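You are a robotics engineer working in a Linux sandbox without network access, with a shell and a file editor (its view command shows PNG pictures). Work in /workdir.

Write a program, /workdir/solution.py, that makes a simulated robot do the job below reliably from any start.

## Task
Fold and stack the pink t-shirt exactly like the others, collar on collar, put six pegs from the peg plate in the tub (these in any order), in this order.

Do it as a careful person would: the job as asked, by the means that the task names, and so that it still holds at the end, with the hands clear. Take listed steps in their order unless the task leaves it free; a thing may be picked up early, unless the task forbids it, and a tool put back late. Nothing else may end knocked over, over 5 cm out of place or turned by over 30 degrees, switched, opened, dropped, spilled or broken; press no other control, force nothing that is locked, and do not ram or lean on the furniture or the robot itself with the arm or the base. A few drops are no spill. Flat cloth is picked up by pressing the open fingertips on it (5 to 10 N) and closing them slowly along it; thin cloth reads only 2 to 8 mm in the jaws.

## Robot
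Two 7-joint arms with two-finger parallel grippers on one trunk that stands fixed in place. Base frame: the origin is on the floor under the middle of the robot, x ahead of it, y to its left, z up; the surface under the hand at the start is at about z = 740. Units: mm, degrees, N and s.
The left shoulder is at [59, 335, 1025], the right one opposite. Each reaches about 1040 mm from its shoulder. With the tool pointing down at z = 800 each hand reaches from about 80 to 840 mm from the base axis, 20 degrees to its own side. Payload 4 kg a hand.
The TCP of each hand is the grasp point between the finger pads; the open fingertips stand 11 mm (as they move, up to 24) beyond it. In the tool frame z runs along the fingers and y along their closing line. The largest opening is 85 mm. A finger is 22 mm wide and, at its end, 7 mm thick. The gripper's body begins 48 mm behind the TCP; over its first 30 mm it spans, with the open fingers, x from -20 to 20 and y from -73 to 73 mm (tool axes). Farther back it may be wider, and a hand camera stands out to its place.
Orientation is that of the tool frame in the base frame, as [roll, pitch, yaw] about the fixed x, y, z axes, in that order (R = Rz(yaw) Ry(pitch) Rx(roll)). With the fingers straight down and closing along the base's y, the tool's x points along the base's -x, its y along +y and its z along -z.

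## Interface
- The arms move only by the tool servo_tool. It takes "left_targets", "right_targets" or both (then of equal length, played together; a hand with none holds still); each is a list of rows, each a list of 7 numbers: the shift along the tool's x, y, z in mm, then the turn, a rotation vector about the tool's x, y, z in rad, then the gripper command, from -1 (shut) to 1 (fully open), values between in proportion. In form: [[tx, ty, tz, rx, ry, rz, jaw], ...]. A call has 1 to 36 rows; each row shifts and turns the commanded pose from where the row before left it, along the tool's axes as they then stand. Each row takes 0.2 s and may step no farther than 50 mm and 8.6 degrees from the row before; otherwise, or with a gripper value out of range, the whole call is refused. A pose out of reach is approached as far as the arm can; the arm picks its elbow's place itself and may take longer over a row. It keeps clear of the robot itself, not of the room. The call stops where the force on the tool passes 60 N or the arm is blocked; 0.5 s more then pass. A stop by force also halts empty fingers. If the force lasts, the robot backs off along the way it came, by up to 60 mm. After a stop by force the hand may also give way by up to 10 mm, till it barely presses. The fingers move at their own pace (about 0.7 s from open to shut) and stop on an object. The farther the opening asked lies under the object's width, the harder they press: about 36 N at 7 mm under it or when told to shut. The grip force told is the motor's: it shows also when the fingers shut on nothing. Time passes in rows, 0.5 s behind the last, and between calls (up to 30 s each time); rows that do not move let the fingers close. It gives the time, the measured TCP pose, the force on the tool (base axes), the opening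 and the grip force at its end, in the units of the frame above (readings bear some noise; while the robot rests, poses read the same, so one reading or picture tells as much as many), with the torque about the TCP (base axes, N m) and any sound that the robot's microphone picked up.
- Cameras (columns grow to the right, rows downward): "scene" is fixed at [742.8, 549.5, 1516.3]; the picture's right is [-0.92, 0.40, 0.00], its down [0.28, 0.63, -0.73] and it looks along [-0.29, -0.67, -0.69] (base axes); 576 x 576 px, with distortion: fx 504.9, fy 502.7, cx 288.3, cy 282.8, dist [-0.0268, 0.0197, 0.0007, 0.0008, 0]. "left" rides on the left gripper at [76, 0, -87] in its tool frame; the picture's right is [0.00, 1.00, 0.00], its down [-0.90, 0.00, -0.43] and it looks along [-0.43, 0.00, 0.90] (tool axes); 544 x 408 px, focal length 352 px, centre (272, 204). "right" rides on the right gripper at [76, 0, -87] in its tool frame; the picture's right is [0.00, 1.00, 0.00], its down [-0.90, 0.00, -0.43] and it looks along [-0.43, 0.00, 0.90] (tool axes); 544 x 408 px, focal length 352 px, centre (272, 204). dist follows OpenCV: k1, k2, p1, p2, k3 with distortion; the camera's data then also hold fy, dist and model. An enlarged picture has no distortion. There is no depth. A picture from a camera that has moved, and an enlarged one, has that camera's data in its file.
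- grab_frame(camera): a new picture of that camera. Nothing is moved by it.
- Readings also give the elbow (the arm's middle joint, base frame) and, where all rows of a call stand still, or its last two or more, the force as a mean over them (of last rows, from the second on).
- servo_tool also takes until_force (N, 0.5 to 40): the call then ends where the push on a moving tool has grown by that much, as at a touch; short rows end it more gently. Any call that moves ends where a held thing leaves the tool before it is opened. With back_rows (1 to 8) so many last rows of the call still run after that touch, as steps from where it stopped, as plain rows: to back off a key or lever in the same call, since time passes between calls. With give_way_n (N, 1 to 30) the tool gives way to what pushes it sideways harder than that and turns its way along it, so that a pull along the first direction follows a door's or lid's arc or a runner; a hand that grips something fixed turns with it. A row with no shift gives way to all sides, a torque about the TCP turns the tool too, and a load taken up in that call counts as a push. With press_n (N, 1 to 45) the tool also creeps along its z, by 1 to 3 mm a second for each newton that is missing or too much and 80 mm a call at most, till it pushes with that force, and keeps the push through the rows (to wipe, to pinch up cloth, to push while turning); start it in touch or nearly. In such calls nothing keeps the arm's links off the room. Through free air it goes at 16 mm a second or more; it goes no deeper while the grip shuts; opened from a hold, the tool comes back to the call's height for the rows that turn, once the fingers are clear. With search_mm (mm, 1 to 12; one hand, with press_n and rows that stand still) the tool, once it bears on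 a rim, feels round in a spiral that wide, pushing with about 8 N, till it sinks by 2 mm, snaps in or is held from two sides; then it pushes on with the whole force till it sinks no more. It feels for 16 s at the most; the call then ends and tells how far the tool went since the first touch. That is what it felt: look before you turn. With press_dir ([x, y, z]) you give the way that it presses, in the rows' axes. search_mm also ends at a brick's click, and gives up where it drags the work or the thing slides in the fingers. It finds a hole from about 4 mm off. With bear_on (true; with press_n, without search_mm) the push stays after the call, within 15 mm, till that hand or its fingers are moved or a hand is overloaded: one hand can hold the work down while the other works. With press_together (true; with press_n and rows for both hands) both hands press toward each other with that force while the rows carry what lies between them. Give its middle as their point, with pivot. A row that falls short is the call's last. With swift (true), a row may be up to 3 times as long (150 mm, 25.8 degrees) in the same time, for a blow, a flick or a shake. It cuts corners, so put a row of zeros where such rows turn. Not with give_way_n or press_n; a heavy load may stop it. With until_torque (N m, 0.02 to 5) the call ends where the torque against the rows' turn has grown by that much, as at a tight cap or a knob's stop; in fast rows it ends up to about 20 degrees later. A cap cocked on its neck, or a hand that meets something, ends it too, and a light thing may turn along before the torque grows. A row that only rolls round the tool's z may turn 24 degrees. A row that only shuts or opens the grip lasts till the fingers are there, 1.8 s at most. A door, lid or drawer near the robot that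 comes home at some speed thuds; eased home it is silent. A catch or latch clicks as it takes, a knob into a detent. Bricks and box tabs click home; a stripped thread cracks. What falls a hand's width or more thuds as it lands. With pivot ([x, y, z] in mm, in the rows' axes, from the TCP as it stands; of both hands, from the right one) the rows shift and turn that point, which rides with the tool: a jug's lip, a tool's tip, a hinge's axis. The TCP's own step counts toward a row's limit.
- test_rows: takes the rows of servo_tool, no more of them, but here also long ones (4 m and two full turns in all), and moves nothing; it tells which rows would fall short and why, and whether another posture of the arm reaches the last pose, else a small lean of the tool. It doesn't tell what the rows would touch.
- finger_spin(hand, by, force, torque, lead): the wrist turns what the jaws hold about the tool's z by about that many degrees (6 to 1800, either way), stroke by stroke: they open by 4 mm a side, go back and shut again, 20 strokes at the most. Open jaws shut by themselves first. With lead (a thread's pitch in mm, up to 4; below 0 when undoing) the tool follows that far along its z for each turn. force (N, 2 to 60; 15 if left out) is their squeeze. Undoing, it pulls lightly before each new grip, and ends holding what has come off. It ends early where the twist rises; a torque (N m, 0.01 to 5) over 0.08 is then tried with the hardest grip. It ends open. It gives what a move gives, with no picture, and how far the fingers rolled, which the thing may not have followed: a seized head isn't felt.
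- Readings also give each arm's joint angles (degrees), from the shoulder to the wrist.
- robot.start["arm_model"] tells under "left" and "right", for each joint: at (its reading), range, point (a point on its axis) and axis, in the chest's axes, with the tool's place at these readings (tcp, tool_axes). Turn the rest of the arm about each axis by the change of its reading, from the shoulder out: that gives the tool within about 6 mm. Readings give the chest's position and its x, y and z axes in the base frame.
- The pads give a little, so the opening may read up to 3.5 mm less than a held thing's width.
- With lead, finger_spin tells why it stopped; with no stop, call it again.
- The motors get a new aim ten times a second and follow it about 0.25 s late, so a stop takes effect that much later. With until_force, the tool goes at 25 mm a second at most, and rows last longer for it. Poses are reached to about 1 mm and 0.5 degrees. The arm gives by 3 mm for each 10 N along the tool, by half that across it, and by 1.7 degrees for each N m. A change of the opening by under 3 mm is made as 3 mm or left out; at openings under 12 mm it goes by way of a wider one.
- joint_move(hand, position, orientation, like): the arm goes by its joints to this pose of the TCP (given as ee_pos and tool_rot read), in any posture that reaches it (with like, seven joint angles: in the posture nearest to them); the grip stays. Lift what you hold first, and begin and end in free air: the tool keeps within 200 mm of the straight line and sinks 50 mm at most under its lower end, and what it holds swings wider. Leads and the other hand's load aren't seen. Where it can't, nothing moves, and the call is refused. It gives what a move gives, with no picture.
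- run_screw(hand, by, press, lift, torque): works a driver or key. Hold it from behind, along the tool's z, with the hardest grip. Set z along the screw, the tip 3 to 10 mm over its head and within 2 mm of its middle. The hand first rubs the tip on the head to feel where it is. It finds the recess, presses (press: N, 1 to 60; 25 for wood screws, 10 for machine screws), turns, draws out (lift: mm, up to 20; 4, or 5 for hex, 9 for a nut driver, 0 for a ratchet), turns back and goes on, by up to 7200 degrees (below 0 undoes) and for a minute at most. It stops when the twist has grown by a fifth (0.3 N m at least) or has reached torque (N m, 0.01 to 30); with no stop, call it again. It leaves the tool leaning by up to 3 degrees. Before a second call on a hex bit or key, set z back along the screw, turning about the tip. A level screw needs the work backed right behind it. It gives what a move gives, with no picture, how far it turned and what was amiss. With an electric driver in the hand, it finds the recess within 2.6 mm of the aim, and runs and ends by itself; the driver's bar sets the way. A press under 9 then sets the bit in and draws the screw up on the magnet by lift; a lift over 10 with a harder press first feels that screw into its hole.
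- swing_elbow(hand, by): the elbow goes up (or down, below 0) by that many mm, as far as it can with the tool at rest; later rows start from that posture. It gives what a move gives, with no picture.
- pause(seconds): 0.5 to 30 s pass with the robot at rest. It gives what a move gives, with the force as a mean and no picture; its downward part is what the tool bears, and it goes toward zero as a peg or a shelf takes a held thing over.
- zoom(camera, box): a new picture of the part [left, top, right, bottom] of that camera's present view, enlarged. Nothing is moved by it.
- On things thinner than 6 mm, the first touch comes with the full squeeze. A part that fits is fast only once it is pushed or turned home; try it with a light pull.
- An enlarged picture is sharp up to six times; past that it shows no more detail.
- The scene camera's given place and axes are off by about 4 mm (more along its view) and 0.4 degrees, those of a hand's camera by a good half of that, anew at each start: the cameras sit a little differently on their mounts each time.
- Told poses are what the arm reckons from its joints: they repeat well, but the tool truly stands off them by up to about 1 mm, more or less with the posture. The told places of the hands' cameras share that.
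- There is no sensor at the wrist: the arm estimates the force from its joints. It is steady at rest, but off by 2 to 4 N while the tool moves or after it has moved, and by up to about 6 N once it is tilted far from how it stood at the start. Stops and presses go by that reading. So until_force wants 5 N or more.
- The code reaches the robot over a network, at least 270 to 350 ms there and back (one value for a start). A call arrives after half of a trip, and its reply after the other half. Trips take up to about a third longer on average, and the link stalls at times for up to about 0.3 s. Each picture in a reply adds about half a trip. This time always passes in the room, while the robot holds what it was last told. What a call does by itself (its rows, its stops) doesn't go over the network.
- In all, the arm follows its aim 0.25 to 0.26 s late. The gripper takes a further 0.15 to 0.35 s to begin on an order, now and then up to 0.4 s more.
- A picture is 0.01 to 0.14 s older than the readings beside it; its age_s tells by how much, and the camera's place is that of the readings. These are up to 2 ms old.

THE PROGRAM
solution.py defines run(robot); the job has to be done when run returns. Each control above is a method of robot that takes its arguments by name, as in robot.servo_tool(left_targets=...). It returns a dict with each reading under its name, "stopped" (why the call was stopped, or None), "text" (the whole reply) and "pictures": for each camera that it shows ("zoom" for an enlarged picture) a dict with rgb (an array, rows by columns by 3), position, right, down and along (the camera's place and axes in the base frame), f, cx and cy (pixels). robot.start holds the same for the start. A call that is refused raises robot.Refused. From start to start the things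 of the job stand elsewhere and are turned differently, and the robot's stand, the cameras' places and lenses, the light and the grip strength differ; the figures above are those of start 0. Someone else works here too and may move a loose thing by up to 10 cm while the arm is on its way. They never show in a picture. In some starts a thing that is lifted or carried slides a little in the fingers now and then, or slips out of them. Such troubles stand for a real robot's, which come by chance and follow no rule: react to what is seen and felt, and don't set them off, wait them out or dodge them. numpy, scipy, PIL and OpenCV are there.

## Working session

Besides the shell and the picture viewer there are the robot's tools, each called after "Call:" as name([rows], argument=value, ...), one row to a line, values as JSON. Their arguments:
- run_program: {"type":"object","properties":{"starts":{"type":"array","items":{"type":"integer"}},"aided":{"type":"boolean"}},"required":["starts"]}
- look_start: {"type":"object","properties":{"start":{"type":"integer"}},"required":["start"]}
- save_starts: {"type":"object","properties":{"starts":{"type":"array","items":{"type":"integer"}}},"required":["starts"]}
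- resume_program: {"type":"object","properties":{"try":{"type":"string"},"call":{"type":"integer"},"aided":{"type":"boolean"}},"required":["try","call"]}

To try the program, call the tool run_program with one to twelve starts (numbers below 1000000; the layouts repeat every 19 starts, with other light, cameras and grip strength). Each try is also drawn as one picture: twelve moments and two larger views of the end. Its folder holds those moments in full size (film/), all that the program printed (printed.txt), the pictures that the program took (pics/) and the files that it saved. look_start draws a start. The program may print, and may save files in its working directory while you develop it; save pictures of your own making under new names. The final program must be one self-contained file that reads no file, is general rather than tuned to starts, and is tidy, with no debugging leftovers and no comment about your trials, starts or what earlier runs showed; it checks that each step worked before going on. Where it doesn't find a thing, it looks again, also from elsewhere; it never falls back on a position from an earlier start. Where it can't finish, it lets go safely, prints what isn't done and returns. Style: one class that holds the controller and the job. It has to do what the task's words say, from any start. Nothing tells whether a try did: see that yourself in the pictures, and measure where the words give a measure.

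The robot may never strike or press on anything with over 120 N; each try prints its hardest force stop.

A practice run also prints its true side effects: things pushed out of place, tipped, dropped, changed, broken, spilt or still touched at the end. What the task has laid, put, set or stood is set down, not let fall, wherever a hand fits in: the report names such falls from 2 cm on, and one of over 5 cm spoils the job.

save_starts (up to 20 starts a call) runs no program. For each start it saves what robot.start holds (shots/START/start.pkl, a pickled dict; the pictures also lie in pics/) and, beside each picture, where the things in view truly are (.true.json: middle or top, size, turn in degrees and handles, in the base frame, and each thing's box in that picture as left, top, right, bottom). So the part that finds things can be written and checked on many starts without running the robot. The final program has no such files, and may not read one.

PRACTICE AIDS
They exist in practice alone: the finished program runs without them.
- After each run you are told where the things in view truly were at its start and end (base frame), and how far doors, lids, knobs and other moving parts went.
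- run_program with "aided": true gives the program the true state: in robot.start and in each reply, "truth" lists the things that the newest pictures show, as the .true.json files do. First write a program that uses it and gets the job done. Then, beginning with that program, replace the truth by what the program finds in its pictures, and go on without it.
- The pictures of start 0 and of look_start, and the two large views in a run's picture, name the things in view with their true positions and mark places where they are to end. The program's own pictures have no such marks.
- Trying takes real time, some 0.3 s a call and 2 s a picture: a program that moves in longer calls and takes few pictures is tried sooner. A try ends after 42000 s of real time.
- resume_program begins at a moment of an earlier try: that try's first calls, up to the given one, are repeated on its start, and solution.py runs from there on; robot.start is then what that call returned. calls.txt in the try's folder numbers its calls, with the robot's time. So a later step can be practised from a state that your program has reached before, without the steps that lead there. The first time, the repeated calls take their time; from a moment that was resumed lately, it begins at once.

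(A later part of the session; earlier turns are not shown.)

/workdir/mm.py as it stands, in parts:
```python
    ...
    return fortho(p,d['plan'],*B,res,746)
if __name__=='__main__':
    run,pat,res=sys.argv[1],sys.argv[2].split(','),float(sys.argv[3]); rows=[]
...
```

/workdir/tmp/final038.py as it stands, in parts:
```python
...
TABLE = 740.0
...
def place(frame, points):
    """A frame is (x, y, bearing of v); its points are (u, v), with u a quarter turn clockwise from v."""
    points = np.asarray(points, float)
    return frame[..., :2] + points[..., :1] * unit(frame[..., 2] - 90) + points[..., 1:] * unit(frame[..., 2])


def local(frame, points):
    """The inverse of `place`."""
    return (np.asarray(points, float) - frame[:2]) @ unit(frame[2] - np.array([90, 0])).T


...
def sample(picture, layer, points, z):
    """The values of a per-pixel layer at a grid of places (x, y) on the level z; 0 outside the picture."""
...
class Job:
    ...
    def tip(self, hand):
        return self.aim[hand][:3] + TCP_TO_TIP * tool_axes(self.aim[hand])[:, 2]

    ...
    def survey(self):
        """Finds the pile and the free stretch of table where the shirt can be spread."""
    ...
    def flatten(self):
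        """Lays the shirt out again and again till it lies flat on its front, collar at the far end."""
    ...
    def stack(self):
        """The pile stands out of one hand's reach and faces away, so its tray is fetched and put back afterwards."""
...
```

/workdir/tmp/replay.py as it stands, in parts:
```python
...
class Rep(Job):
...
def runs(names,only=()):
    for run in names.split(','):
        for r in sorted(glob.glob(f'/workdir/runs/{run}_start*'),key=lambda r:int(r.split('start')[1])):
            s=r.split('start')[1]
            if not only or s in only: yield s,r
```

```bash
cd /workdir && sed -n 290,560p src/d_job.py; cat src/e_pegs.py
```

```text
    def fold_sides(self):
        """Folds each side in, the hem first. The second crease makes up half of what the first is off."""
        crease = CREASE
        for side, climb in ((1, 0), (-1, 8)):
            reach = 0.3 * SLEEVE_REACH + 0.7 * max(self.edge(side, v) for v in range(60, 200, 25)) + climb
            self.retry(lambda: self.fold_hem_corner(side, crease), self.see_shirt)
            self.retry(lambda: self.fold_sleeve(side, crease, reach), self.see_shirt)
            if max(self.edge(side, v) for v in (370, 400, 420)) > crease + 25:
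                self.retry(lambda: self.fold_hem_corner(side, crease), self.see_shirt)
            crease += np.clip(0.5 * (crease + 2 - np.mean([self.edge(side, v) for v in (80, 150, 220)])), -8, 8)

    def pinch_end(self, frame, turns, **options):
        """Takes the end of the shirt that a frame's v points to by its two corners. Gives the places held."""
        outline = local(frame, self.ring)
        end = outline[outline[:, 1] > outline[:, 1].max() - 45, 0]
        leftward, grips = np.sign(unit(frame[2] - 90)[1]), {}
        for hand in HANDS:
            u = (end.max() + end.min()) / 2 + leftward * SIDE[hand] * max(np.ptp(end) / 2 - 24, 57)
            v = outline[np.abs(outline[:, 0] - np.clip(u, end.min(), end.max())) < 12, 1].max()
            grips[hand] = (place(frame, (u, v - 16)), frame[2] + 180, turns[hand])
        self.pinch(grips, slack=10, **options)
        return np.array([local(frame, self.tip(hand)[:2]) for hand in HANDS])

    def fold_in_half(self):
        """Brings the hem up to the collar with both hands, or as near to it as each can reach."""
        up = -unit(self.frame[2])
        held = self.pinch_end(self.frame, dict.fromkeys(HANDS, 0), bias=0.5)
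        centre = np.mean([self.edge(1, v) - self.edge(-1, v) for v in (70, 100, 130)]) / 2 + HEM_DRIFT
        routes = {}
        for hand, (u, v) in zip(HANDS, held - (held[:, 0].mean() - centre, 0)):
            stop, lean = HEM_STOP + np.clip(SHIRT_LENGTH - 28 - v, -10, 30), self.aim[hand][4:6] + 25 * up
            for short in range(0, 50, 7):
                end = np.r_[place(self.frame, (u, stop + short)), TABLE + 24]
                if norm(self.pose(hand, end, lean=lean)[4:6]) < 72:
                    break
            self.log("half", hand, u, v, stop, short)
            routes[hand] = self.arc(hand, end, 0, lean, 0.36, 8)
        self.move(routes, 35)
        self.let_go(dict.fromkeys(HANDS, up), 34, (13, 2))

    def see_packet(self):
        """The frame of the folded shirt (its middle, with v toward the fold) and its width and length."""
        self.see_shirt()
        centre, _, _, along = box(self.ring)
        packet = np.r_[centre, self.frame[2] + wrap(along - self.frame[2], 90)]
        size = np.ptp(local(packet, self.ring), axis=0)
        self.log("packet", packet, size, "in frame", local(self.frame, self.ring).min(0), local(self.frame, self.ring).max(0))
        if not (np.abs(size - (PILE_WIDTH + 8, PILE_LENGTH + 4)) < 38).all():
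            raise Mishap("the folded shirt has not the size of the others")
        return packet, size

    # ------------------------------------------------------------ stacking

    def plan_tray(self, packet, size):
        """The tray's way to where both hands can lay the shirt on it: it slides, turns on the spot and slides on."""
        home = self.tray
        overhang = (self.cells[..., 0] > max(self.front - 110, 150)) & (self.cells[..., 0] < self.front + 20)
        free = self.table | overhang | (np.abs(local(home, self.cells)) < TRAY_HALF + 22).all(-1)
        room = clearance(ndimage.binary_closing(free, iterations=4) & (np.abs(local(packet, self.cells)) > size / 2).any(-1))
        spots = self.cells[::3, ::3][room[::3, ::3] > 90]
        spots = spots[local(packet, spots)[:, 0] < 120]
        parts = np.linspace(0, 1, 11)[1:, None, None]

        def crowding(frames):
            rims = place(frames[..., None, :], TRAY[::5])
            gap, jut = self.lookup(room, rims).min(-1), self.front - rims[..., 0].min(-1)
            return 4 * np.maximum(20 - gap, 0) + 0.7 * np.maximum(jut - 25, 0)

        def stretch(frames, hand, u):
            wrists = place(frames, (u, TRAY_HALF[1] + 60))
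            reach, to_wall = norm(wrists - SHOULDER[hand][:2]), wrists[..., 1] - self.wall
            return np.maximum(285 - reach, 0) + 0.4 * np.maximum(reach - 700, 0) + 3 * np.maximum(90 - to_wall, 0)

        options = []
        for yaw in (-190, -180, -170, -160):
            ends = np.c_[spots, np.full(len(spots), yaw)]
            cost = crowding(ends) + 0.02 * norm(spots - home[:2]) + 0.4 * abs(yaw + 175)
            for hand, (v, most) in product(HANDS, ((148, 970), (-92, 920))):
                tips = place(ends, (SIDE[hand] * 66, v))
                reach = norm(tips - SHOULDER[hand][:2])
                cost += sum(weight * np.maximum(reach - most - over, 0) for over, weight in ((-120, 0.15), (0, 1), (25, 10)))
                cost += 0.5 * np.maximum(240 - tips[:, 0], 0)
            for hand, u in product(HANDS, (-78, 78)):
                whole = [0, 0, 360 * (hand == "left")]
                total = cost + stretch(ends, hand, u)
                way = [home, np.c_[spots, np.full(len(spots), home[2])], ends + whole, ends[np.argmin(total)] + whole]
                legs = [(a + parts * (b - a), norm((b - a)[:, :2])) for a, b in zip(way, way[1:])]
                detour = sum((crowding(frames) + stretch(frames, hand, u)).max(0) + 0.02 * length for frames, length in legs)
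                best = np.argmin(detour)
                options.append((total.min() + detour[best], [way[1][best], way[2][best], way[3]]))
        self.log("tray plans", sorted(option[0] for option in options)[:3])
        return min(options, key=lambda option: option[0])[1]

    @staticmethod
    def rim_poses(trays, grip, gap, inside):
        """Poses astride the rim at the tray's collar end, the inner finger so far inside it."""
        u, twist, *lean = grip
        height = max(0.5 - (gap + 7) * np.sin(np.radians(lean[1])), 3) + max(11 * np.sin(np.radians(abs(lean[0]))), 1.5)
        points = np.c_[place(trays, (u, TRAY_HALF[1] - inside)), np.full(len(trays), TABLE + height)]
        inner = (0, -np.sin(np.radians(twist)) * gap / 2, finger_length(gap))
        return poses_at(points, trays[:, 2] + twist, place(trays * [0, 0, 1], lean), gap, [inner])

    def tray_grip(self, way):
        """The tray's frames along a way, and the hand and the grip that take it along with the least effort."""
        trays = [self.tray]
        for goal in way:
            change = goal - trays[-1]
            trays.extend(np.linspace(trays[-1], goal, 2 + int(max(norm(change[:2]) / 40, abs(change[2]) / 7)))[1:])
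        trays = np.array(trays)

        def effort(hand, *grip):
            poses = self.rim_poses(trays, grip, 4, 4)
            twist = np.abs(poses[:, 3] - [outward(hand, pose) for pose in poses]).max()
            wall = np.maximum(self.wall + 75 - (poses[:, 1] - WRIST_TO_TCP * tool_axes(poses)[:, 1, 2]), 0)
            u, _, sideways, inward = grip
            over_pile = max(inward - 4 + np.sign(u) * sideways / 3, 0) if inward > 4 else 0
            return (3 * (strain(hand, poses) + wall).max() + 0.5 * abs(sideways) + 2 * (inward + 12) + 20 * over_pile
                    + 0.1 * twist + 5 * max(twist - 135, 0))

        grips = product(HANDS, (-78, 78), (-270, -90, 90, 270), range(-48, 49, 12), (-12, -4, 4, 8, 12))
        cost, hand, *grip = min((effort(*grip), *grip) for grip in grips)
        return cost, trays, hand, grip

    def move_tray(self, way, look):
        """Takes the tray through the frames of `way`: in one grip if a hand can, else in a new one for each leg."""
        for leg in [way] if self.tray_grip(way)[0] < 70 else [[goal] for goal in way]:
            for near in (8, 22, 26, 30, 40):
                misses = [norm((goal - self.tray) * (1, 1, 2)) for goal in leg]
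                if misses[-1] < near:
                    break
                try:
                    self.slide_tray(leg[np.argmin(misses):])
                except Mishap:
                    self.release()
                look()
            else:
                raise Mishap("the tray would not move")

    def slide_tray(self, way):
        """Takes the tray by its rim and slides it through the frames of `way`."""
        _, trays, hand, grip = self.tray_grip(way)
        self.log("tray", trays[0], *way, "grip", hand, grip)
        astride, held = self.rim_poses(trays[:1], grip, 26, 12)[0], self.rim_poses(trays, grip, 4, 4)
        held[:, 6] = 0
        self.alone(hand, self.raised(hand, astride, 160), astride)
        self.move({hand: [self.raised(hand, astride, 75), shifted(astride, (0, 0, 20))]})
        if not self.move({hand: astride}, 8, until_force=10) and self.aim[hand][2] > astride[2] + 3:
            self.move({hand: self.raised(hand, astride, 120)})
            raise Miss("the fingers did not get round the tray's rim")
        self.move({hand: [(astride + held[0]) / 2, held[0], held[0], held[0]]})
        self.confirm_grip([hand])
        try:
            self.move({hand: list(held[1:])}, 25, resumes=0)
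        finally:  # if the rim slips out on the way, the tray stays about where the hand stopped
            self.follow_tray(trays[np.argmin(norm(held[:, :4] - self.aim[hand][:4]))])
        astride = self.rim_poses(trays[-1:], grip, 20, 8)[0]
        self.move({hand: [astride, astride, (shifted(astride, (0, 0, 25)), 15), self.raised(hand, astride, 110)]})

    def follow_tray(self, tray):
        self.pile = np.r_[place(tray, local(self.tray, self.pile[:2])), self.pile[2] + tray[2] - self.tray[2]]
        self.tray = tray

    def transfer(self, packet, size):
        """Lifts the folded shirt by its fold and draws it over the collar end of the pile, which turns it face up."""
        turn = wrap(self.pile[2] - packet[2])
        twists = {hand: turn - outward(hand, self.pile) + outward(hand, packet) for hand in HANDS}
        self.tip_room = np.minimum(self.tip_room, (np.abs(local(self.tray, self.cells)) - TRAY_HALF).max(-1) + 6)
        held = self.pinch_end(packet, twists, opening=46, bias=0, centred=True)
        outline, line = local(packet, self.ring), held[:, 1].mean()
        shoulders = outline[outline[:, 1] < 0, 0]
        offsets = dict(zip(HANDS, held - ((shoulders.min() + shoulders.max()) / 4, line)))
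        pinched = dict(self.aim)
        start = np.r_[place(packet, (0, line)), packet[2]]
        end = np.r_[place(self.pile, (0, FOLD_GAIN + size[1] / 2 - line - (PILE_LENGTH + size[1]) / 4)), packet[2] + turn]
        self.log("transfer", held, "turn", turn)

        def holding(hand, frame, z, trail):
            """The pose at a station: the frame between the hands, its height, and how far the fingers trail.

            The hand that grips nearer to the fold stands higher while the shirt hangs, and farther on once it lies."""
            u, nearer = offsets[hand]
            ahead, above = nearer * unit(90 - 90 * trail / STACK_LAY[-1][2])
            lean = place(frame * [0, 0, 1], local(start * [0, 0, 1], pinched[hand][4:6]) + (0, trail))
            az = pinched[hand][3] + frame[2] - start[2]
            pose = self.pose(hand, np.r_[place(frame, (u, -ahead)), z + above], az, 0, lean, shun=[90 * SIDE[hand]])
            return shifted(pose, (0, 0, 11 * abs(tool_axes(pose)[2, 0])))

        def carry(stations):
            return {hand: [holding(hand, *station) for station in stations] for hand in HANDS}

        def along(frame, v):
            return np.r_[place(frame, (0, v)), frame[2]]

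        lift = [(along(start, -25), TABLE + 80, 0), (along(start, -90), TABLE + 230, 0)]
        across = np.linspace(along(start, -60), along(end, STACK_LAY[0][0]), 7)
        self.move(carry(lift + [(frame, PILE_TOP + 245, 0) for frame in across]), 40)
        self.move(carry([(along(end, v), PILE_TOP + height, trail) for v, height, trail in STACK_LAY]), 30)
        self.log("laid", {hand: self.aim[hand][3:6] for hand in HANDS})
        self.leave_stack()

    def leave_stack(self):
        self.let_go({hand: unit(heading(self.pile, (0.3 * SIDE[hand], -1))) for hand in HANDS}, 24, (8, 22))

    def draw_onto_pile(self):
        """If the shirt came to lie short of the pile's far edge, draws it there by its fold."""
        far = self.pile + (0, 0, 180)
        if self.ring is None or not 20 < PILE_LENGTH / 2 - local(far, self.ring)[:, 1].max() < 120:
            return
        held = self.pinch_end(far, dict.fromkeys(HANDS, 0), opening=46, bias=0, level=PILE_TOP)
        self.log("draw", held)
        routes = {}
        for hand, u in zip(HANDS, held[:, 0] - held[:, 0].mean()):
            end = np.r_[place(far, (u, PILE_LENGTH / 2 - 16 - FOLD_GAIN)), PILE_TOP + 20]
            routes[hand] = self.arc(hand, end, 0, self.aim[hand][4:6] + 25 * unit(self.pile[2]), 0.4, 4)
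        self.move(routes, 20)
        self.leave_stack()
        self.see_stack()

    def see_stack(self):
        """Looks at the tray once the pink shirt should be on it."""
        for distance in (440, 620):
            point = np.r_[self.pile[:2], PILE_TOP]
            picture = self.view(self.best_hand(point), point, distance)
            self.ring = find_pink(picture, PILE_TOP + 18)
            for centre in [self.tray[:2]] + ([] if self.ring is None else [middle(self.ring)]):
                tray = find_tray(picture, np.r_[centre, self.tray[2]])
                if tray is not None:
                    self.log("tray moved", tray - self.tray)
                    return self.follow_tray(tray)

    def check_stack(self):
        if self.ring is None:
            raise Mishap("the shirt is not on the pile")
        outline = local(self.pile, self.ring)
        beyond = np.array([-outline.min(0), outline.max(0)]) - (PILE_WIDTH / 2, PILE_LENGTH / 2)
        self.log("stacked", self.pile, beyond, "fill", area(self.ring) / np.prod(box(self.ring)[1:3]))
        if np.abs(beyond).max() > 25:
            print(f"Not done: squaring the pink shirt on the pile (an edge is {np.abs(beyond).max():.0f} mm off)")

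    def stack(self):
        """The pile stands out of one hand's reach and faces away, so its tray is fetched and put back afterwards."""
        self.see_pile()
        home, way = self.tray, self.plan_tray(*self.see_packet())
        try:
            self.move_tray(way, self.see_pile)
            self.retry(lambda: self.transfer(*self.see_packet()), self.see_pile)
            self.see_stack()
            self.retry(self.draw_onto_pile, self.see_stack)
        except Mishap:
            self.release()
            self.see_stack()
            raise
        finally:
            self.move_tray([way[1], way[0], home] if abs(self.tray[2] - home[2]) > 30 else [home], self.see_stack)
        self.check_stack()

    def do_shirt(self):
        self.survey()
        self.flatten()
        self.fold_sides()
        self.retry(self.fold_in_half, self.see_shirt)
        self.stack()

    # ------------------------------------------------------------ pegs

    def see_tub(self):
        for _ in range(3):
            point = np.r_[self.search(find_tub, "the tub"), TUB_RIM]
            guess = find_tub(self.view(self.best_hand(point), point, 520))
            if guess is not None:
                return guess
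            self.views.clear()
        raise Mishap("the tub was not found")

    def loose_pegs(self, picture, tub):
        return [peg for peg in find_pegs(picture) if TUB_RADIUS + 8 < norm(peg[:2] - tub) < 520]

    def peg_pose(self, hand, peg, height, opening):
        out = outward(hand, peg)
        az = out + wrap(peg[2] - out, 180)
        return self.pose(hand, np.r_[peg[:2], PEG_FOOT + height], az, opening, shun=(az - 90, az + 90))

    def check_peg(self, hand):
        if self.now[hand + "_opening"] < PEG_HELD:
            raise Miss("the peg is not in the fingers")

    def take_peg(self, hand, peg, tub):
        """Hovers over the peg till it lies still under the fingers, then grips it across its middle."""
        for _ in range(4):
            hover = self.peg_pose(hand, peg, 125, 31)
            self.move({hand: [shifted(self.aim[hand], (0, 0, max(0, hover[2] - self.aim[hand][2]))), hover]})
            seen = self.loose_pegs(self.picture(hand), tub)
            if not seen:
                raise Miss("a peg is not where it was")
            nearest = min(seen, key=lambda other: norm(other[:2] - peg[:2]))
            peg, off = nearest, norm(nearest[:2] - peg[:2])
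            if off < 14:
                break
        grip = self.peg_pose(hand, peg, 4, 31)
        self.log("peg", peg, off)
        self.move({hand: shifted(grip, (0, 0, 26))})
        if not self.move({hand: grip}, 12, until_force=10) and self.tip(hand)[2] > PEG_FOOT + 10:
            self.move({hand: shifted(grip, (0, 0, 120))})
            raise Miss("the fingers landed on something beside a peg")
        self.move({hand: shifted(self.aim[hand], opening=PEG_GRIP)})
        self.move({hand: shifted(self.aim[hand], (0, 0, 125))}, 35)
        self.check_peg(hand)
        return peg

    def put_peg(self, hand, peg, tub, count):
        """Lowers the held peg into the tub, where pegs lie in crossed layers of two. Gives the tub's place."""
        layer, side = divmod(min(count, PEGS - 1), 2)
        width, tilt = self.now[hand + "_opening"], self.aim[hand][4:6] @ unit(self.aim[hand][3])
        az = outward(hand, tub) + (35 if layer % 2 else -35)
        height = 80
        for _ in range(6):
            self.move({hand: self.pose(hand, np.r_[tub, TUB_RIM + height], az, lean=tilt * unit(az))})
            self.check_peg(hand)
            seen = find_tub(self.picture(hand))
            if seen is not None and height == 80 and norm(seen - tub) < 20:
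                break
            tub, height = (tub, min(height + 150, 380)) if seen is None else (seen, 80)
        else:
            self.move({hand: self.peg_pose(hand, peg, 125, PEG_GRIP)})
            raise Mishap("the tub was not found")
        tub = seen
        spot = tub + (20 * side - 10) * unit(az + 90)
        height = max(TUB_FLOOR + layer * PEG_HEIGHT + 5, TUB_RIM - 58)
        down = self.pose(hand, np.r_[spot, height], az, lean=tilt * unit(az))
        self.log("tub", tub, "layer", layer)
        self.move({hand: [shifted(down, (0, 0, TUB_RIM + 20 - height)), shifted(down, (0, 0, 28))]}, 35)
        self.move({hand: down}, 10, until_force=6)
        opened = shifted(self.aim[hand], opening=width + 7)
        self.move({hand: [opened, opened, (shifted(opened, (0, 0, 25)), 12), shifted(opened, (0, 0, 130))]})
        return tub

    def see_pegs(self, row, tub):
        """The hand for the pegs at a place, and the pegs that it sees there, in the order of their row."""
        hand = self.best_hand(np.r_[row, PEG_FOOT], np.r_[tub, TUB_FLOOR])
        pegs = self.loose_pegs(self.view(hand, np.r_[row, PEG_FOOT], 520), tub)
        self.log("pegs", len(pegs), hand)
        return hand, sorted(pegs, key=lambda peg: peg[:2] @ unit(pegs[0][2] + 90))

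    def do_pegs(self):
        """Goes on till six pegs are put in and none is seen lying outside the tub."""
        tub, row, count = self.see_tub(), None, 0
        for _ in range(PEGS + 4):
            if row is None:
                row = self.search(lambda picture: self.loose_pegs(picture, tub) or None, f"peg number {count + 1}")[0][:2]
            hand, pegs = self.see_pegs(row, tub)
            pegs = [peg for peg in pegs if count < PEGS or norm(peg[:2] - row) < 200]
            if not pegs and count >= PEGS:
                return
            row = np.mean(pegs, 0)[:2] if pegs else None
            self.views.clear()
            with suppress(Miss):
                for peg in pegs:
                    tub = self.put_peg(hand, self.take_peg(hand, peg, tub), tub, count)
                    count += 1
        raise Mishap("some still lie outside the tub")

    # ------------------------------------------------------------ the job

    def run(self):
        """Takes the steps in their order, and stops at one that cannot be finished."""
        steps = {"folding and stacking the pink shirt": self.do_shirt, "putting the pegs in the tub": self.do_pegs}
        for name in list(steps):
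            try:
                steps[name]()
            except Exception as mishap:
                self.release()
                print(f"Not done: {', '.join(steps)} ({mishap})")
                return
            del steps[name]


def run(robot):
    Job(robot).run()
```

```bash
cd /workdir && N=320 python3 tmp/fin2.py 038; ls runs/038_start893006; cat runs/038_start893006/calls.txt | cut -c1-220
```

```text
1717 162_right beyond sides [ 7. -8.] fold/collar [ 3. 11.] size [187. 243.] turn 4 tray off [ 1. -5.  0.] pile in tray [ 5. -7.] [ 5. -4.]
4768 163_right beyond sides [  3. -12.] fold/collar [2. 0.] size [180. 231.] turn 2 tray off [ 1.  4. -0.] pile in tray [ 4. -6.] [ 4. -6.]
14774 211_right beyond sides [4. 1.] fold/collar [9. 3.] size [194. 240.] turn 2 tray off [ 5.  1. -0.] pile in tray [ 4. -8.] [ 4. -7.]
19016 169_right beyond sides [-1. -0.] fold/collar [-2. 14.] size [187. 241.] turn -2 tray off [-0.  5. -0.] pile in tray [ 4. -5.] [ 4. -5.]
58904 163_right beyond sides [ -0. -10.] fold/collar [-3. 10.] size [179. 236.] turn -2 tray off [-0.  3.  0.] pile in tray [ 5. -5.] [ 4. -4.]
97851 168_right beyond sides [ -3. -10.] fold/collar [11.  3.] size [176. 244.] turn 0 tray off [ 1. -3. -1.] pile in tray [ 4. -7.] [ 4. -6.]
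228022 167_right beyond sides [5. 4.] fold/collar [ 17. -16.] size [198. 230.] turn -2 tray off [ 5.  1. -0.] pile in tray [ 6. -7.] [ 3. -7.]
380225 167_right beyond sides [ 7. -4.] fold/collar [11.  2.] size [192. 241.] turn 3 tray off [ 5.  0. -1.] pile in tray [ 4. -8.] [ 4. -7.]
503513 170_right beyond sides [ 5. -0.] fold/collar [2. 5.] size [194. 235.] turn 0 tray off [ 6. -4.  0.] pile in tray [ 4. -6.] [ 5. -5.]
633337 164_right beyond sides [2. 4.] fold/collar [ 6. -7.] size [195. 228.] turn 3 tray off [-1.  2.  1.] pile in tray [ 3. -6.] [ 5. -6.]
779071 165_right beyond sides [ 6. -3.] fold/collar [ 15. -11.] size [192. 232.] turn 1 tray off [ 7. -3. -0.] pile in tray [ 5. -7.] [ 4. -7.]
893006 no stack
calls.txt
film
film.png
pics
printed.txt
solution.py
1 6.8 s joint_move
2 16.4 s joint_move
3 16.7 s grab_frame
4 17.4 s grab_frame
5 18.7 s servo_tool
6 20.7 s servo_tool
7 21.0 s grab_frame
8 22.4 s servo_tool
9 25.5 s servo_tool
10 29.3 s joint_move
11 29.7 s grab_frame
12 31.8 s servo_tool
13 34.1 s servo_tool
14 34.5 s grab_frame
15 36.7 s servo_tool
16 40.1 s servo_tool
17 40.5 s grab_frame
18 42.5 s servo_tool
19 44.5 s servo_tool
20 44.9 s grab_frame
21 47.0 s servo_tool
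22 49.8 s servo_tool
23 50.2 s grab_frame
24 56.5 s servo_tool
25 59.1 s servo_tool
26 63.7 s servo_tool
27 66.6 s servo_tool
28 69.4 s servo_tool
29 70.9 s servo_tool
30 74.8 s servo_tool
31 75.2 s grab_frame
32 81.2 s servo_tool
33 84.6 s servo_tool
34 87.2 s servo_tool
35 90.8 s servo_tool
36 93.2 s servo_tool
37 97.2 s servo_tool
38 99.4 s servo_tool
39 100.6 s servo_tool
40 104.7 s servo_tool
41 105.0 s grab_frame
42 111.1 s servo_tool
43 114.5 s servo_tool
44 117.6 s servo_tool
45 123.4 s servo_tool
46 126.5 s servo_tool
47 131.4 s servo_tool
48 133.4 s servo_tool
49 134.7 s servo_tool
50 139.9 s servo_tool
51 140.3 s grab_frame
52 145.2 s servo_tool
53 149.3 s servo_tool
54 152.7 s servo_tool
55 156.7 s servo_tool
56 158.0 s servo_tool
57 162.9 s servo_tool
58 165.1 s servo_tool
59 167.2 s servo_tool
60 171.6 s servo_tool
61 172.0 s grab_frame
62 178.2 s servo_tool
63 181.6 s servo_tool
64 184.3 s servo_tool
65 190.6 s servo_tool
66 193.3 s servo_tool
67 194.4 s servo_tool
68 199.8 s servo_tool
69 201.9 s servo_tool
70 203.1 s servo_tool
71 208.5 s servo_tool
72 209.0 s grab_frame
73 216.2 s servo_tool
74 217.7 s servo_tool
75 219.2 s servo_tool
76 220.7 s servo_tool
77 222.3 s servo_tool
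78 223.8 s servo_tool
79 225.0 s servo_tool
80 226.7 s servo_tool
81 227.9 s servo_tool
82 231.5 s servo_tool
```

View /workdir/tmp/v.png

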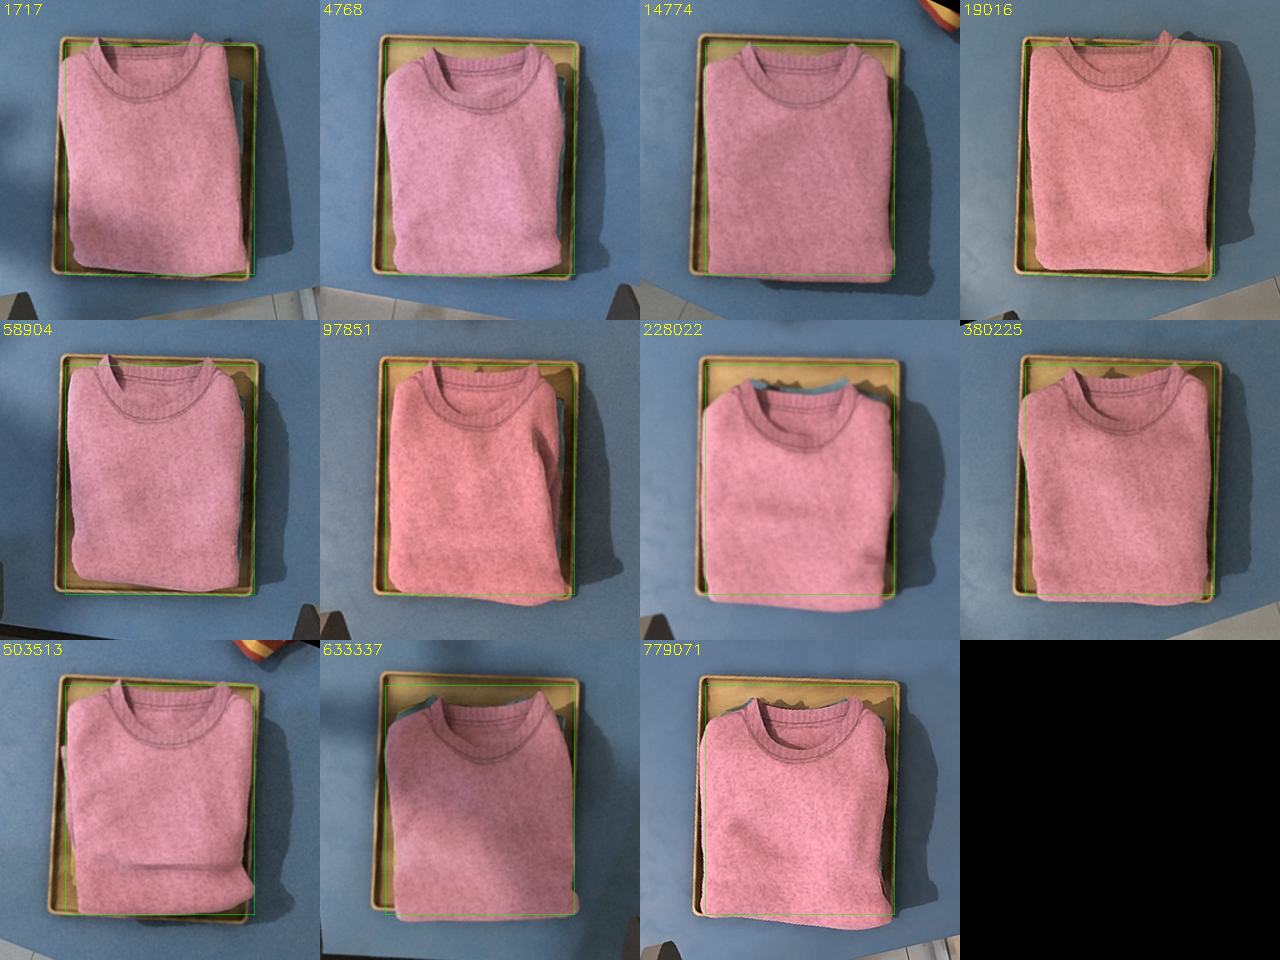

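```bash
cd /workdir && cat tmp/seq.py; ls runs/038_start893006/pics | head -100 | tr '\n' ' '; cat runs/038_start893006/printed.txt; cat tmp/replay.py; cat tmp/hybrid.py | tail -80
```

```text
import sys,glob,os; sys.path.insert(0,'/workdir')
from mm import *
from vis import loadpic
import job as J
r=sys.argv[1]; lo,hi=int(sys.argv[2]),int(sys.argv[3]); cols=[]
for f in sorted(glob.glob(r+'/pics/*.json')):
    n=int(os.path.basename(f).split('_')[0])
    if not lo<=n<=hi or 'true' in f or 'scene' in f: continue
    im=cv2.imread(f[:-5]+'.png'); cv2.putText(im,os.path.basename(f),(2,14),0,.5,(0,255,255),1); cols.append(im)
while len(cols)%3: cols.append(cols[0]*0)
cv2.imwrite('tmp/seq.png',np.vstack([np.hstack(cols[i:i+3]) for i in range(0,len(cols),3)]))
000_left.json 000_left.png 000_right.json 000_right.png 000_scene.json 000_scene.png 005_left.json 005_left.png 006_right.json 006_right.png 009_right.json 009_right.png 015_right.json 015_right.png 018_right.json 018_right.png 023_right.json 023_right.png 026_right.json 026_right.png 030_right.json 030_right.png 042_right.json 042_right.png 057_right.json 057_right.png 071_right.json 071_right.png 084_right.json 084_right.png 098_right.json 098_right.png Not done: folding and stacking the pink shirt, putting the pegs in the tub (a place was out of reach)
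# offline replay of a run's recorded pictures through job.py (moves are only book-kept)
import sys,glob,os,pickle; sys.path.insert(0,'/workdir')
import numpy as np
from vis import loadpic
import job as J
from job import *
class Stop(Exception): pass
class R:
    Refused=KeyError
    def __init__(s,r):
        s.start=pickle.load(open('/workdir/shots/0/start.pkl','rb'))
        s.fs=[f for f in sorted(glob.glob(r+'/pics/*.json')) if 'scene' not in f and '/000_' not in f and 'true' not in f]; s.k=0
    def grab_frame(s,camera):
        if s.k>=len(s.fs): raise Stop
        p=loadpic(s.fs[s.k][:-5]); s.k+=1
        return {'pictures':{camera:{k:(np.array(v) if isinstance(v,list) else v) for k,v in p.items()}}}
class Rep(Job):
    def __init__(s,r):
        s.L=[]; Job.__init__(s,R(r)); s.now=dict(s.now)
        for h in HANDS: s.now[h+'_opening']=4.; s.now[h+'_contact_force']=[0,0,0]
    def log(s,*a): s.L.append(a)
    def move(s,routes,step=48.,resumes=8,**o):
        s.last=routes
        for h,r in routes.items():
            g=r[-1] if isinstance(r,list) else r; s.aim[h]=np.array(g[0] if isinstance(g,tuple) else g)
        return True
    def swing(s,h,p): s.aim[h][:6]=p[:6]
    def straighten(s,h): pass
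def runs(names,only=()):
    for run in names.split(','):
        for r in sorted(glob.glob(f'/workdir/runs/{run}_start*'),key=lambda r:int(r.split('start')[1])):
            s=r.split('start')[1]
            if not only or s in only: yield s,r
import sys; sys.path.insert(0,'/workdir')
from devjob import *
import glob
from vis import loadpic
class Hybrid(Dev):
    """replays the recorded pictures up to LAST, then goes on live"""
    live=False
    def __init__(s,robot):
        Dev.__init__(s,robot); s.real=s.now
        s.now=dict(pickle.load(open('/workdir/shots/0/start.pkl','rb')))
        for h in HANDS: s.now[h+'_opening']=4.; s.now[h+'_contact_force']=[0,0,0]
        s.fs=[f for f in sorted(glob.glob(f'/workdir/runs/{TRY}/pics/*.json')) if 'scene' not in f and '/000_' not in f and 'true' not in f and int(os.path.basename(f)[:3])<=LAST]
    def picture(s,hand):
        if s.live: return Dev.picture(s,hand)
        p=loadpic(s.fs.pop(0)[:-5])
        if not s.fs:
            s.live=True; s.now=s.real; s.log('LIVE',{h:s.aim[h]-s.measured(h,s.aim[h][3]) for h in HANDS})
        return {k:(np.array(v) if isinstance(v,list) else v) for k,v in p.items()}
    def move(s,routes,step=48.,resumes=8,**o):
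        if s.live: return Dev.move(s,routes,step,resumes,**o)
        for h,r in routes.items():
            g=r[-1] if isinstance(r,list) else r; s.aim[h]=np.array(g[0] if isinstance(g,tuple) else g)
        return True
    def swing(s,h,p):
        if s.live: return Dev.swing(s,h,p)
        s.aim[h][:6]=p[:6]
    def straighten(s,h):
        if s.live: Dev.straighten(s,h)
run=guard(lambda d:d.do_shirt(),cls=Hybrid)
```

```bash
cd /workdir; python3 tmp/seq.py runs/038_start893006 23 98
```

```text
(no output)
```

View /workdir/tmp/seq.png

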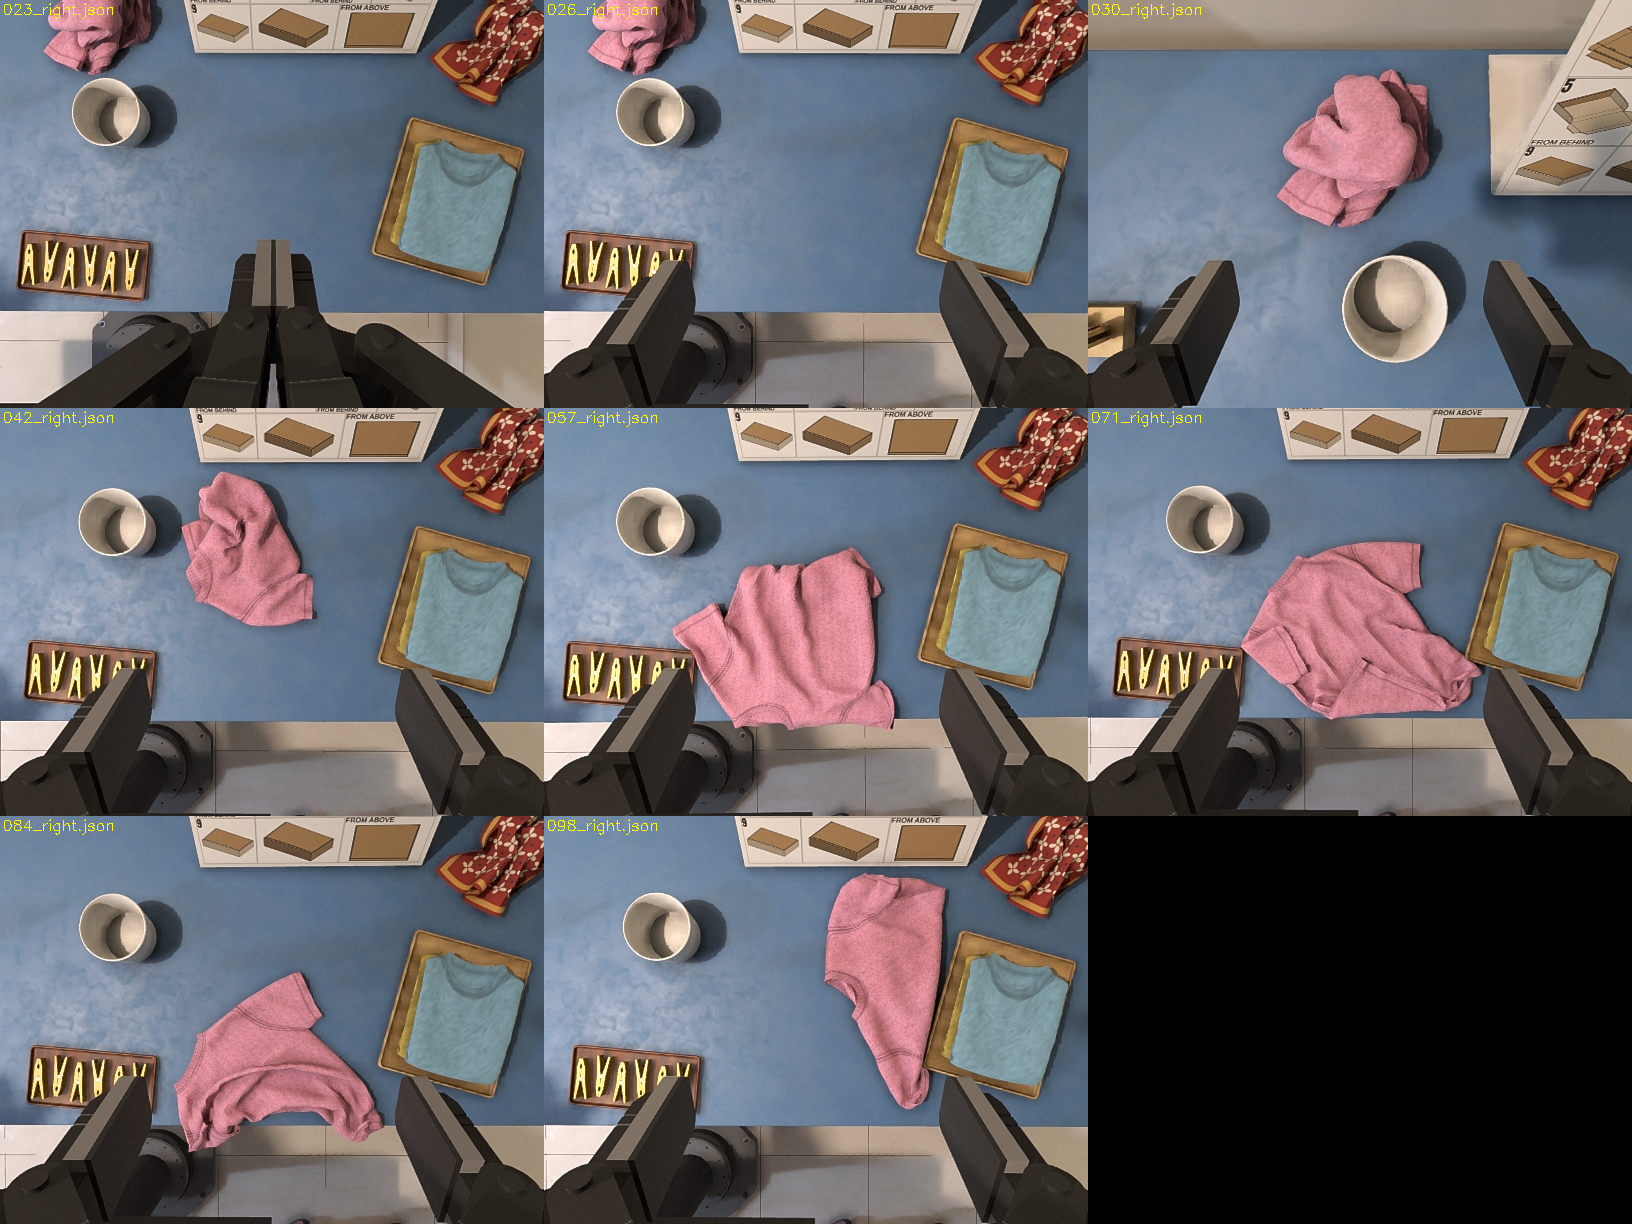

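View /workdir/runs/038_start893006/film.png

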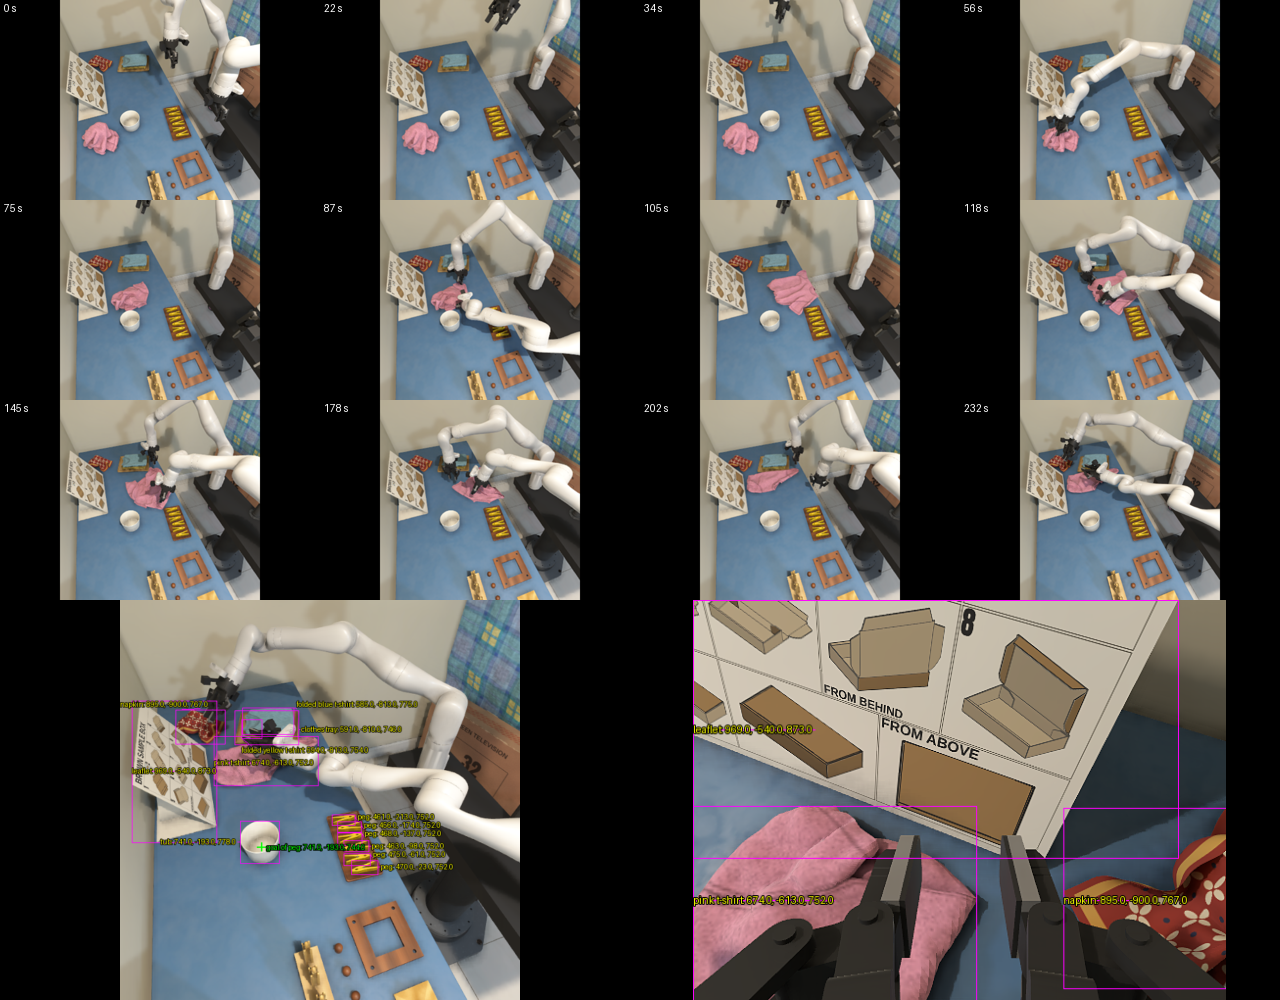

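```bash
cd /workdir && cat mm.py | head -40; cat > tmp/flat.py <<'EOF'
# ortho views of the flatten stages with the pinch places
import sys; sys.path.insert(0,'/workdir'); sys.path.insert(0,'/workdir/tmp')
from replay import *
import os
N=int(os.environ.get('N',300))
def ortho(p,frame,n=N,half=330,cv=200):
    g=np.stack(np.meshgrid(np.linspace(half,-half,n),np.linspace(cv-half,cv+half,n)),-1)
    pts=place(frame,g)
    return np.dstack([sample(p,p['rgb'][...,c],pts,TABLE+6) for c in (2,1,0)]).astype(np.uint8).copy()
def px(frame,xy,n=N,half=330,cv=200):
    u,v=local(frame,xy[:2]); return int((half-u)/(2*half)*n),int((v-cv+half)/(2*half)*n)
class F(Rep):
    def __init__(s,r): Rep.__init__(s,r); s.st=[]
    def view_patch(s,o=85):
        s.pic=Rep.view_patch(s,o); return s.pic
    def see_shirt(s):
        Rep.see_shirt(s); s.st.append([s.pic,s.ring,[]])
    def pinch(s,grips,**k):
        Rep.pinch(s,grips,**k); s.st[-1][2]+=[(g[0],s.tip(h)) for h,g in grips.items()]
if __name__=='__main__':
    tiles=[]; data={}
    for st,r in runs(sys.argv[1],sys.argv[3:]):
        j=F(r)
        try: j.survey(); j.flatten()
        except (Stop,Mishap) as e: pass
        data[st]=(j.plan,j.st)
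        print(st,int(st)%19,j.plan.round(),[np.round(l[2:],1).tolist() for l in j.L if l[0]=='fit'])
        for k in map(int,sys.argv[2].split(',')):
            p,ring,pin=j.st[min(k,len(j.st)-1)]
            im=ortho(p,j.plan)
            for a,b in pin:
                cv2.circle(im,px(j.plan,a),3,(0,255,0),1); cv2.circle(im,px(j.plan,b),2,(0,0,0),-1)
            cv2.putText(im,f'{st} L{int(st)%19} s{k}',(2,14),0,.5,(0,255,255),1); tiles.append(im)
    pickle.dump(data,open(f'tmp/flat_{sys.argv[1]}.pkl','wb'))
    per=int(os.environ.get('PER',6))
    while len(tiles)%per: tiles.append(tiles[0]*0)
    cv2.imwrite('tmp/v.png',np.vstack([np.hstack(tiles[i:i+per]) for i in range(0,len(tiles),per)]))
EOF
time python3 tmp/flat.py 038 0,1,2
```

```text
# mm.py RUN patterns res [starts]  -> tmp/v.png ; ortho in plan frame (pile frame for pictures aimed at the pile); scene zooms raw
import sys,glob,os,re,fnmatch
from vis import *
import job
def fortho(p,frame,u0,u1,v0,v1,res,z):
    g=np.stack(np.meshgrid(np.arange(u1,u0,-res),np.arange(v0,v1,res)),-1)
    X=np.dstack([job.place(frame,g),np.full(g.shape[:2],z)])
    uv=np.nan_to_num(project(p,X),nan=-99).astype(np.float32)-0.5
    return cv2.remap(p['rgb'],uv[...,0],uv[...,1],cv2.INTER_CUBIC)[:,:,::-1].copy()
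def tile(f,res,B=(-270,270,-50,490)):
    d=pickle.load(open(f,'rb')); p=d['pic']; H=int(np.ceil((B[3]-B[2])/res))
    if p['rgb'].shape[:2]!=(408,544) or p['f']>420:
        return cv2.resize(p['rgb'][:,:,::-1],(H,H),interpolation=cv2.INTER_AREA)
    c=np.array(p['position'])+np.array(p['along'])*(760-p['position'][2])/p['along'][2]
    if d['pile'] is not None and np.hypot(*(c[:2]-d['pile'][:2]))<170:
        fr=d['pile']+[0,0,180]; r=340/H; im=fortho(p,fr,-170,170,-170,170-1e-6,r,797)
        cv2.rectangle(im,(int((170-94.5)/r),int((170-114.5)/r)),(int((170+94.5)/r),int((170+114.5)/r)),(0,255,0),1); return im
    return fortho(p,d['plan'],*B,res,746)
if __name__=='__main__':
    run,pat,res=sys.argv[1],sys.argv[2].split(','),float(sys.argv[3]); rows=[]
    only=[int(a) for a in sys.argv[4:]]; per=int(os.environ.get('PER',1)); B=eval(os.environ.get('B','(-270,270,-50,490)'))
    for r in sorted(glob.glob(f'runs/{run}_start*'),key=lambda r:int(r.split('start')[1])):
        s=int(r.split('start')[1]); ims=[]
        if only and s not in only: continue
        for q in pat:
            q,_,ix=q.partition(':'); fs=sorted(glob.glob(f'{r}/p*{q}*.pkl'))
            if ix: fs=fs[int(ix):][:1] if abs(int(ix))<=len(fs) else []
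            for f in fs:
                im=tile(f,res,B); cv2.putText(im,f'{s} '+os.path.basename(f)[1:-4][:12],(2,12),0,.4,(0,255,255),1); ims.append(im)
        if ims: H=min(i.shape[0] for i in ims); rows.append(np.hstack([i[:H] for i in ims]))
    W=max(r.shape[1] for r in rows); H=max(r.shape[0] for r in rows); rows=[np.pad(r,((0,H-r.shape[0]),(0,W-r.shape[1]),(0,0))) for r in rows]
    while len(rows)%per: rows.append(0*rows[0])
    cv2.imwrite('tmp/v.png',np.vstack([np.hstack(rows[i:i+per]) for i in range(0,len(rows),per)]))
1717 7 [684. -44. 184.] [[5.0, 5.3, 3.9]]
4768 18 [ 756. -300.  188.] [[7.8, 5.6, 6.6]]
14774 11 [ 740. -500.  196.] [[3.8, 2.3, 2.6]]
19016 16 [ 708. -228.  180.] [[3.9, 4.1, 3.2]]
58904 4 [652. -60. 184.] [[5.1, 4.2, 3.2]]
97851 1 [ 684. -332.  184.] [[4.5, 3.8, 1.5]]
228022 3 [ 756. -300.  180.] [[7.1, 3.1, 2.3]]
380225 16 [ 708. -228.  180.] [[7.6, 3.4, 6.1]]
503513 13 [ 708. -308.  180.] [[3.9, 2.5, 5.5]]
633337 10 [652. 164. 192.] [[6.8, 2.9, 3.9]]
779071 14 [ 748. -284.  180.] [[7.0, 4.6, 10.4]]
893006 6 [ 828. -444.  188.] [[36.1, 28.5, 11.9], [69.3, 66.2, 162.9]]
real	0m34.358s
user	0m32.717s
sys	0m1.634s
```

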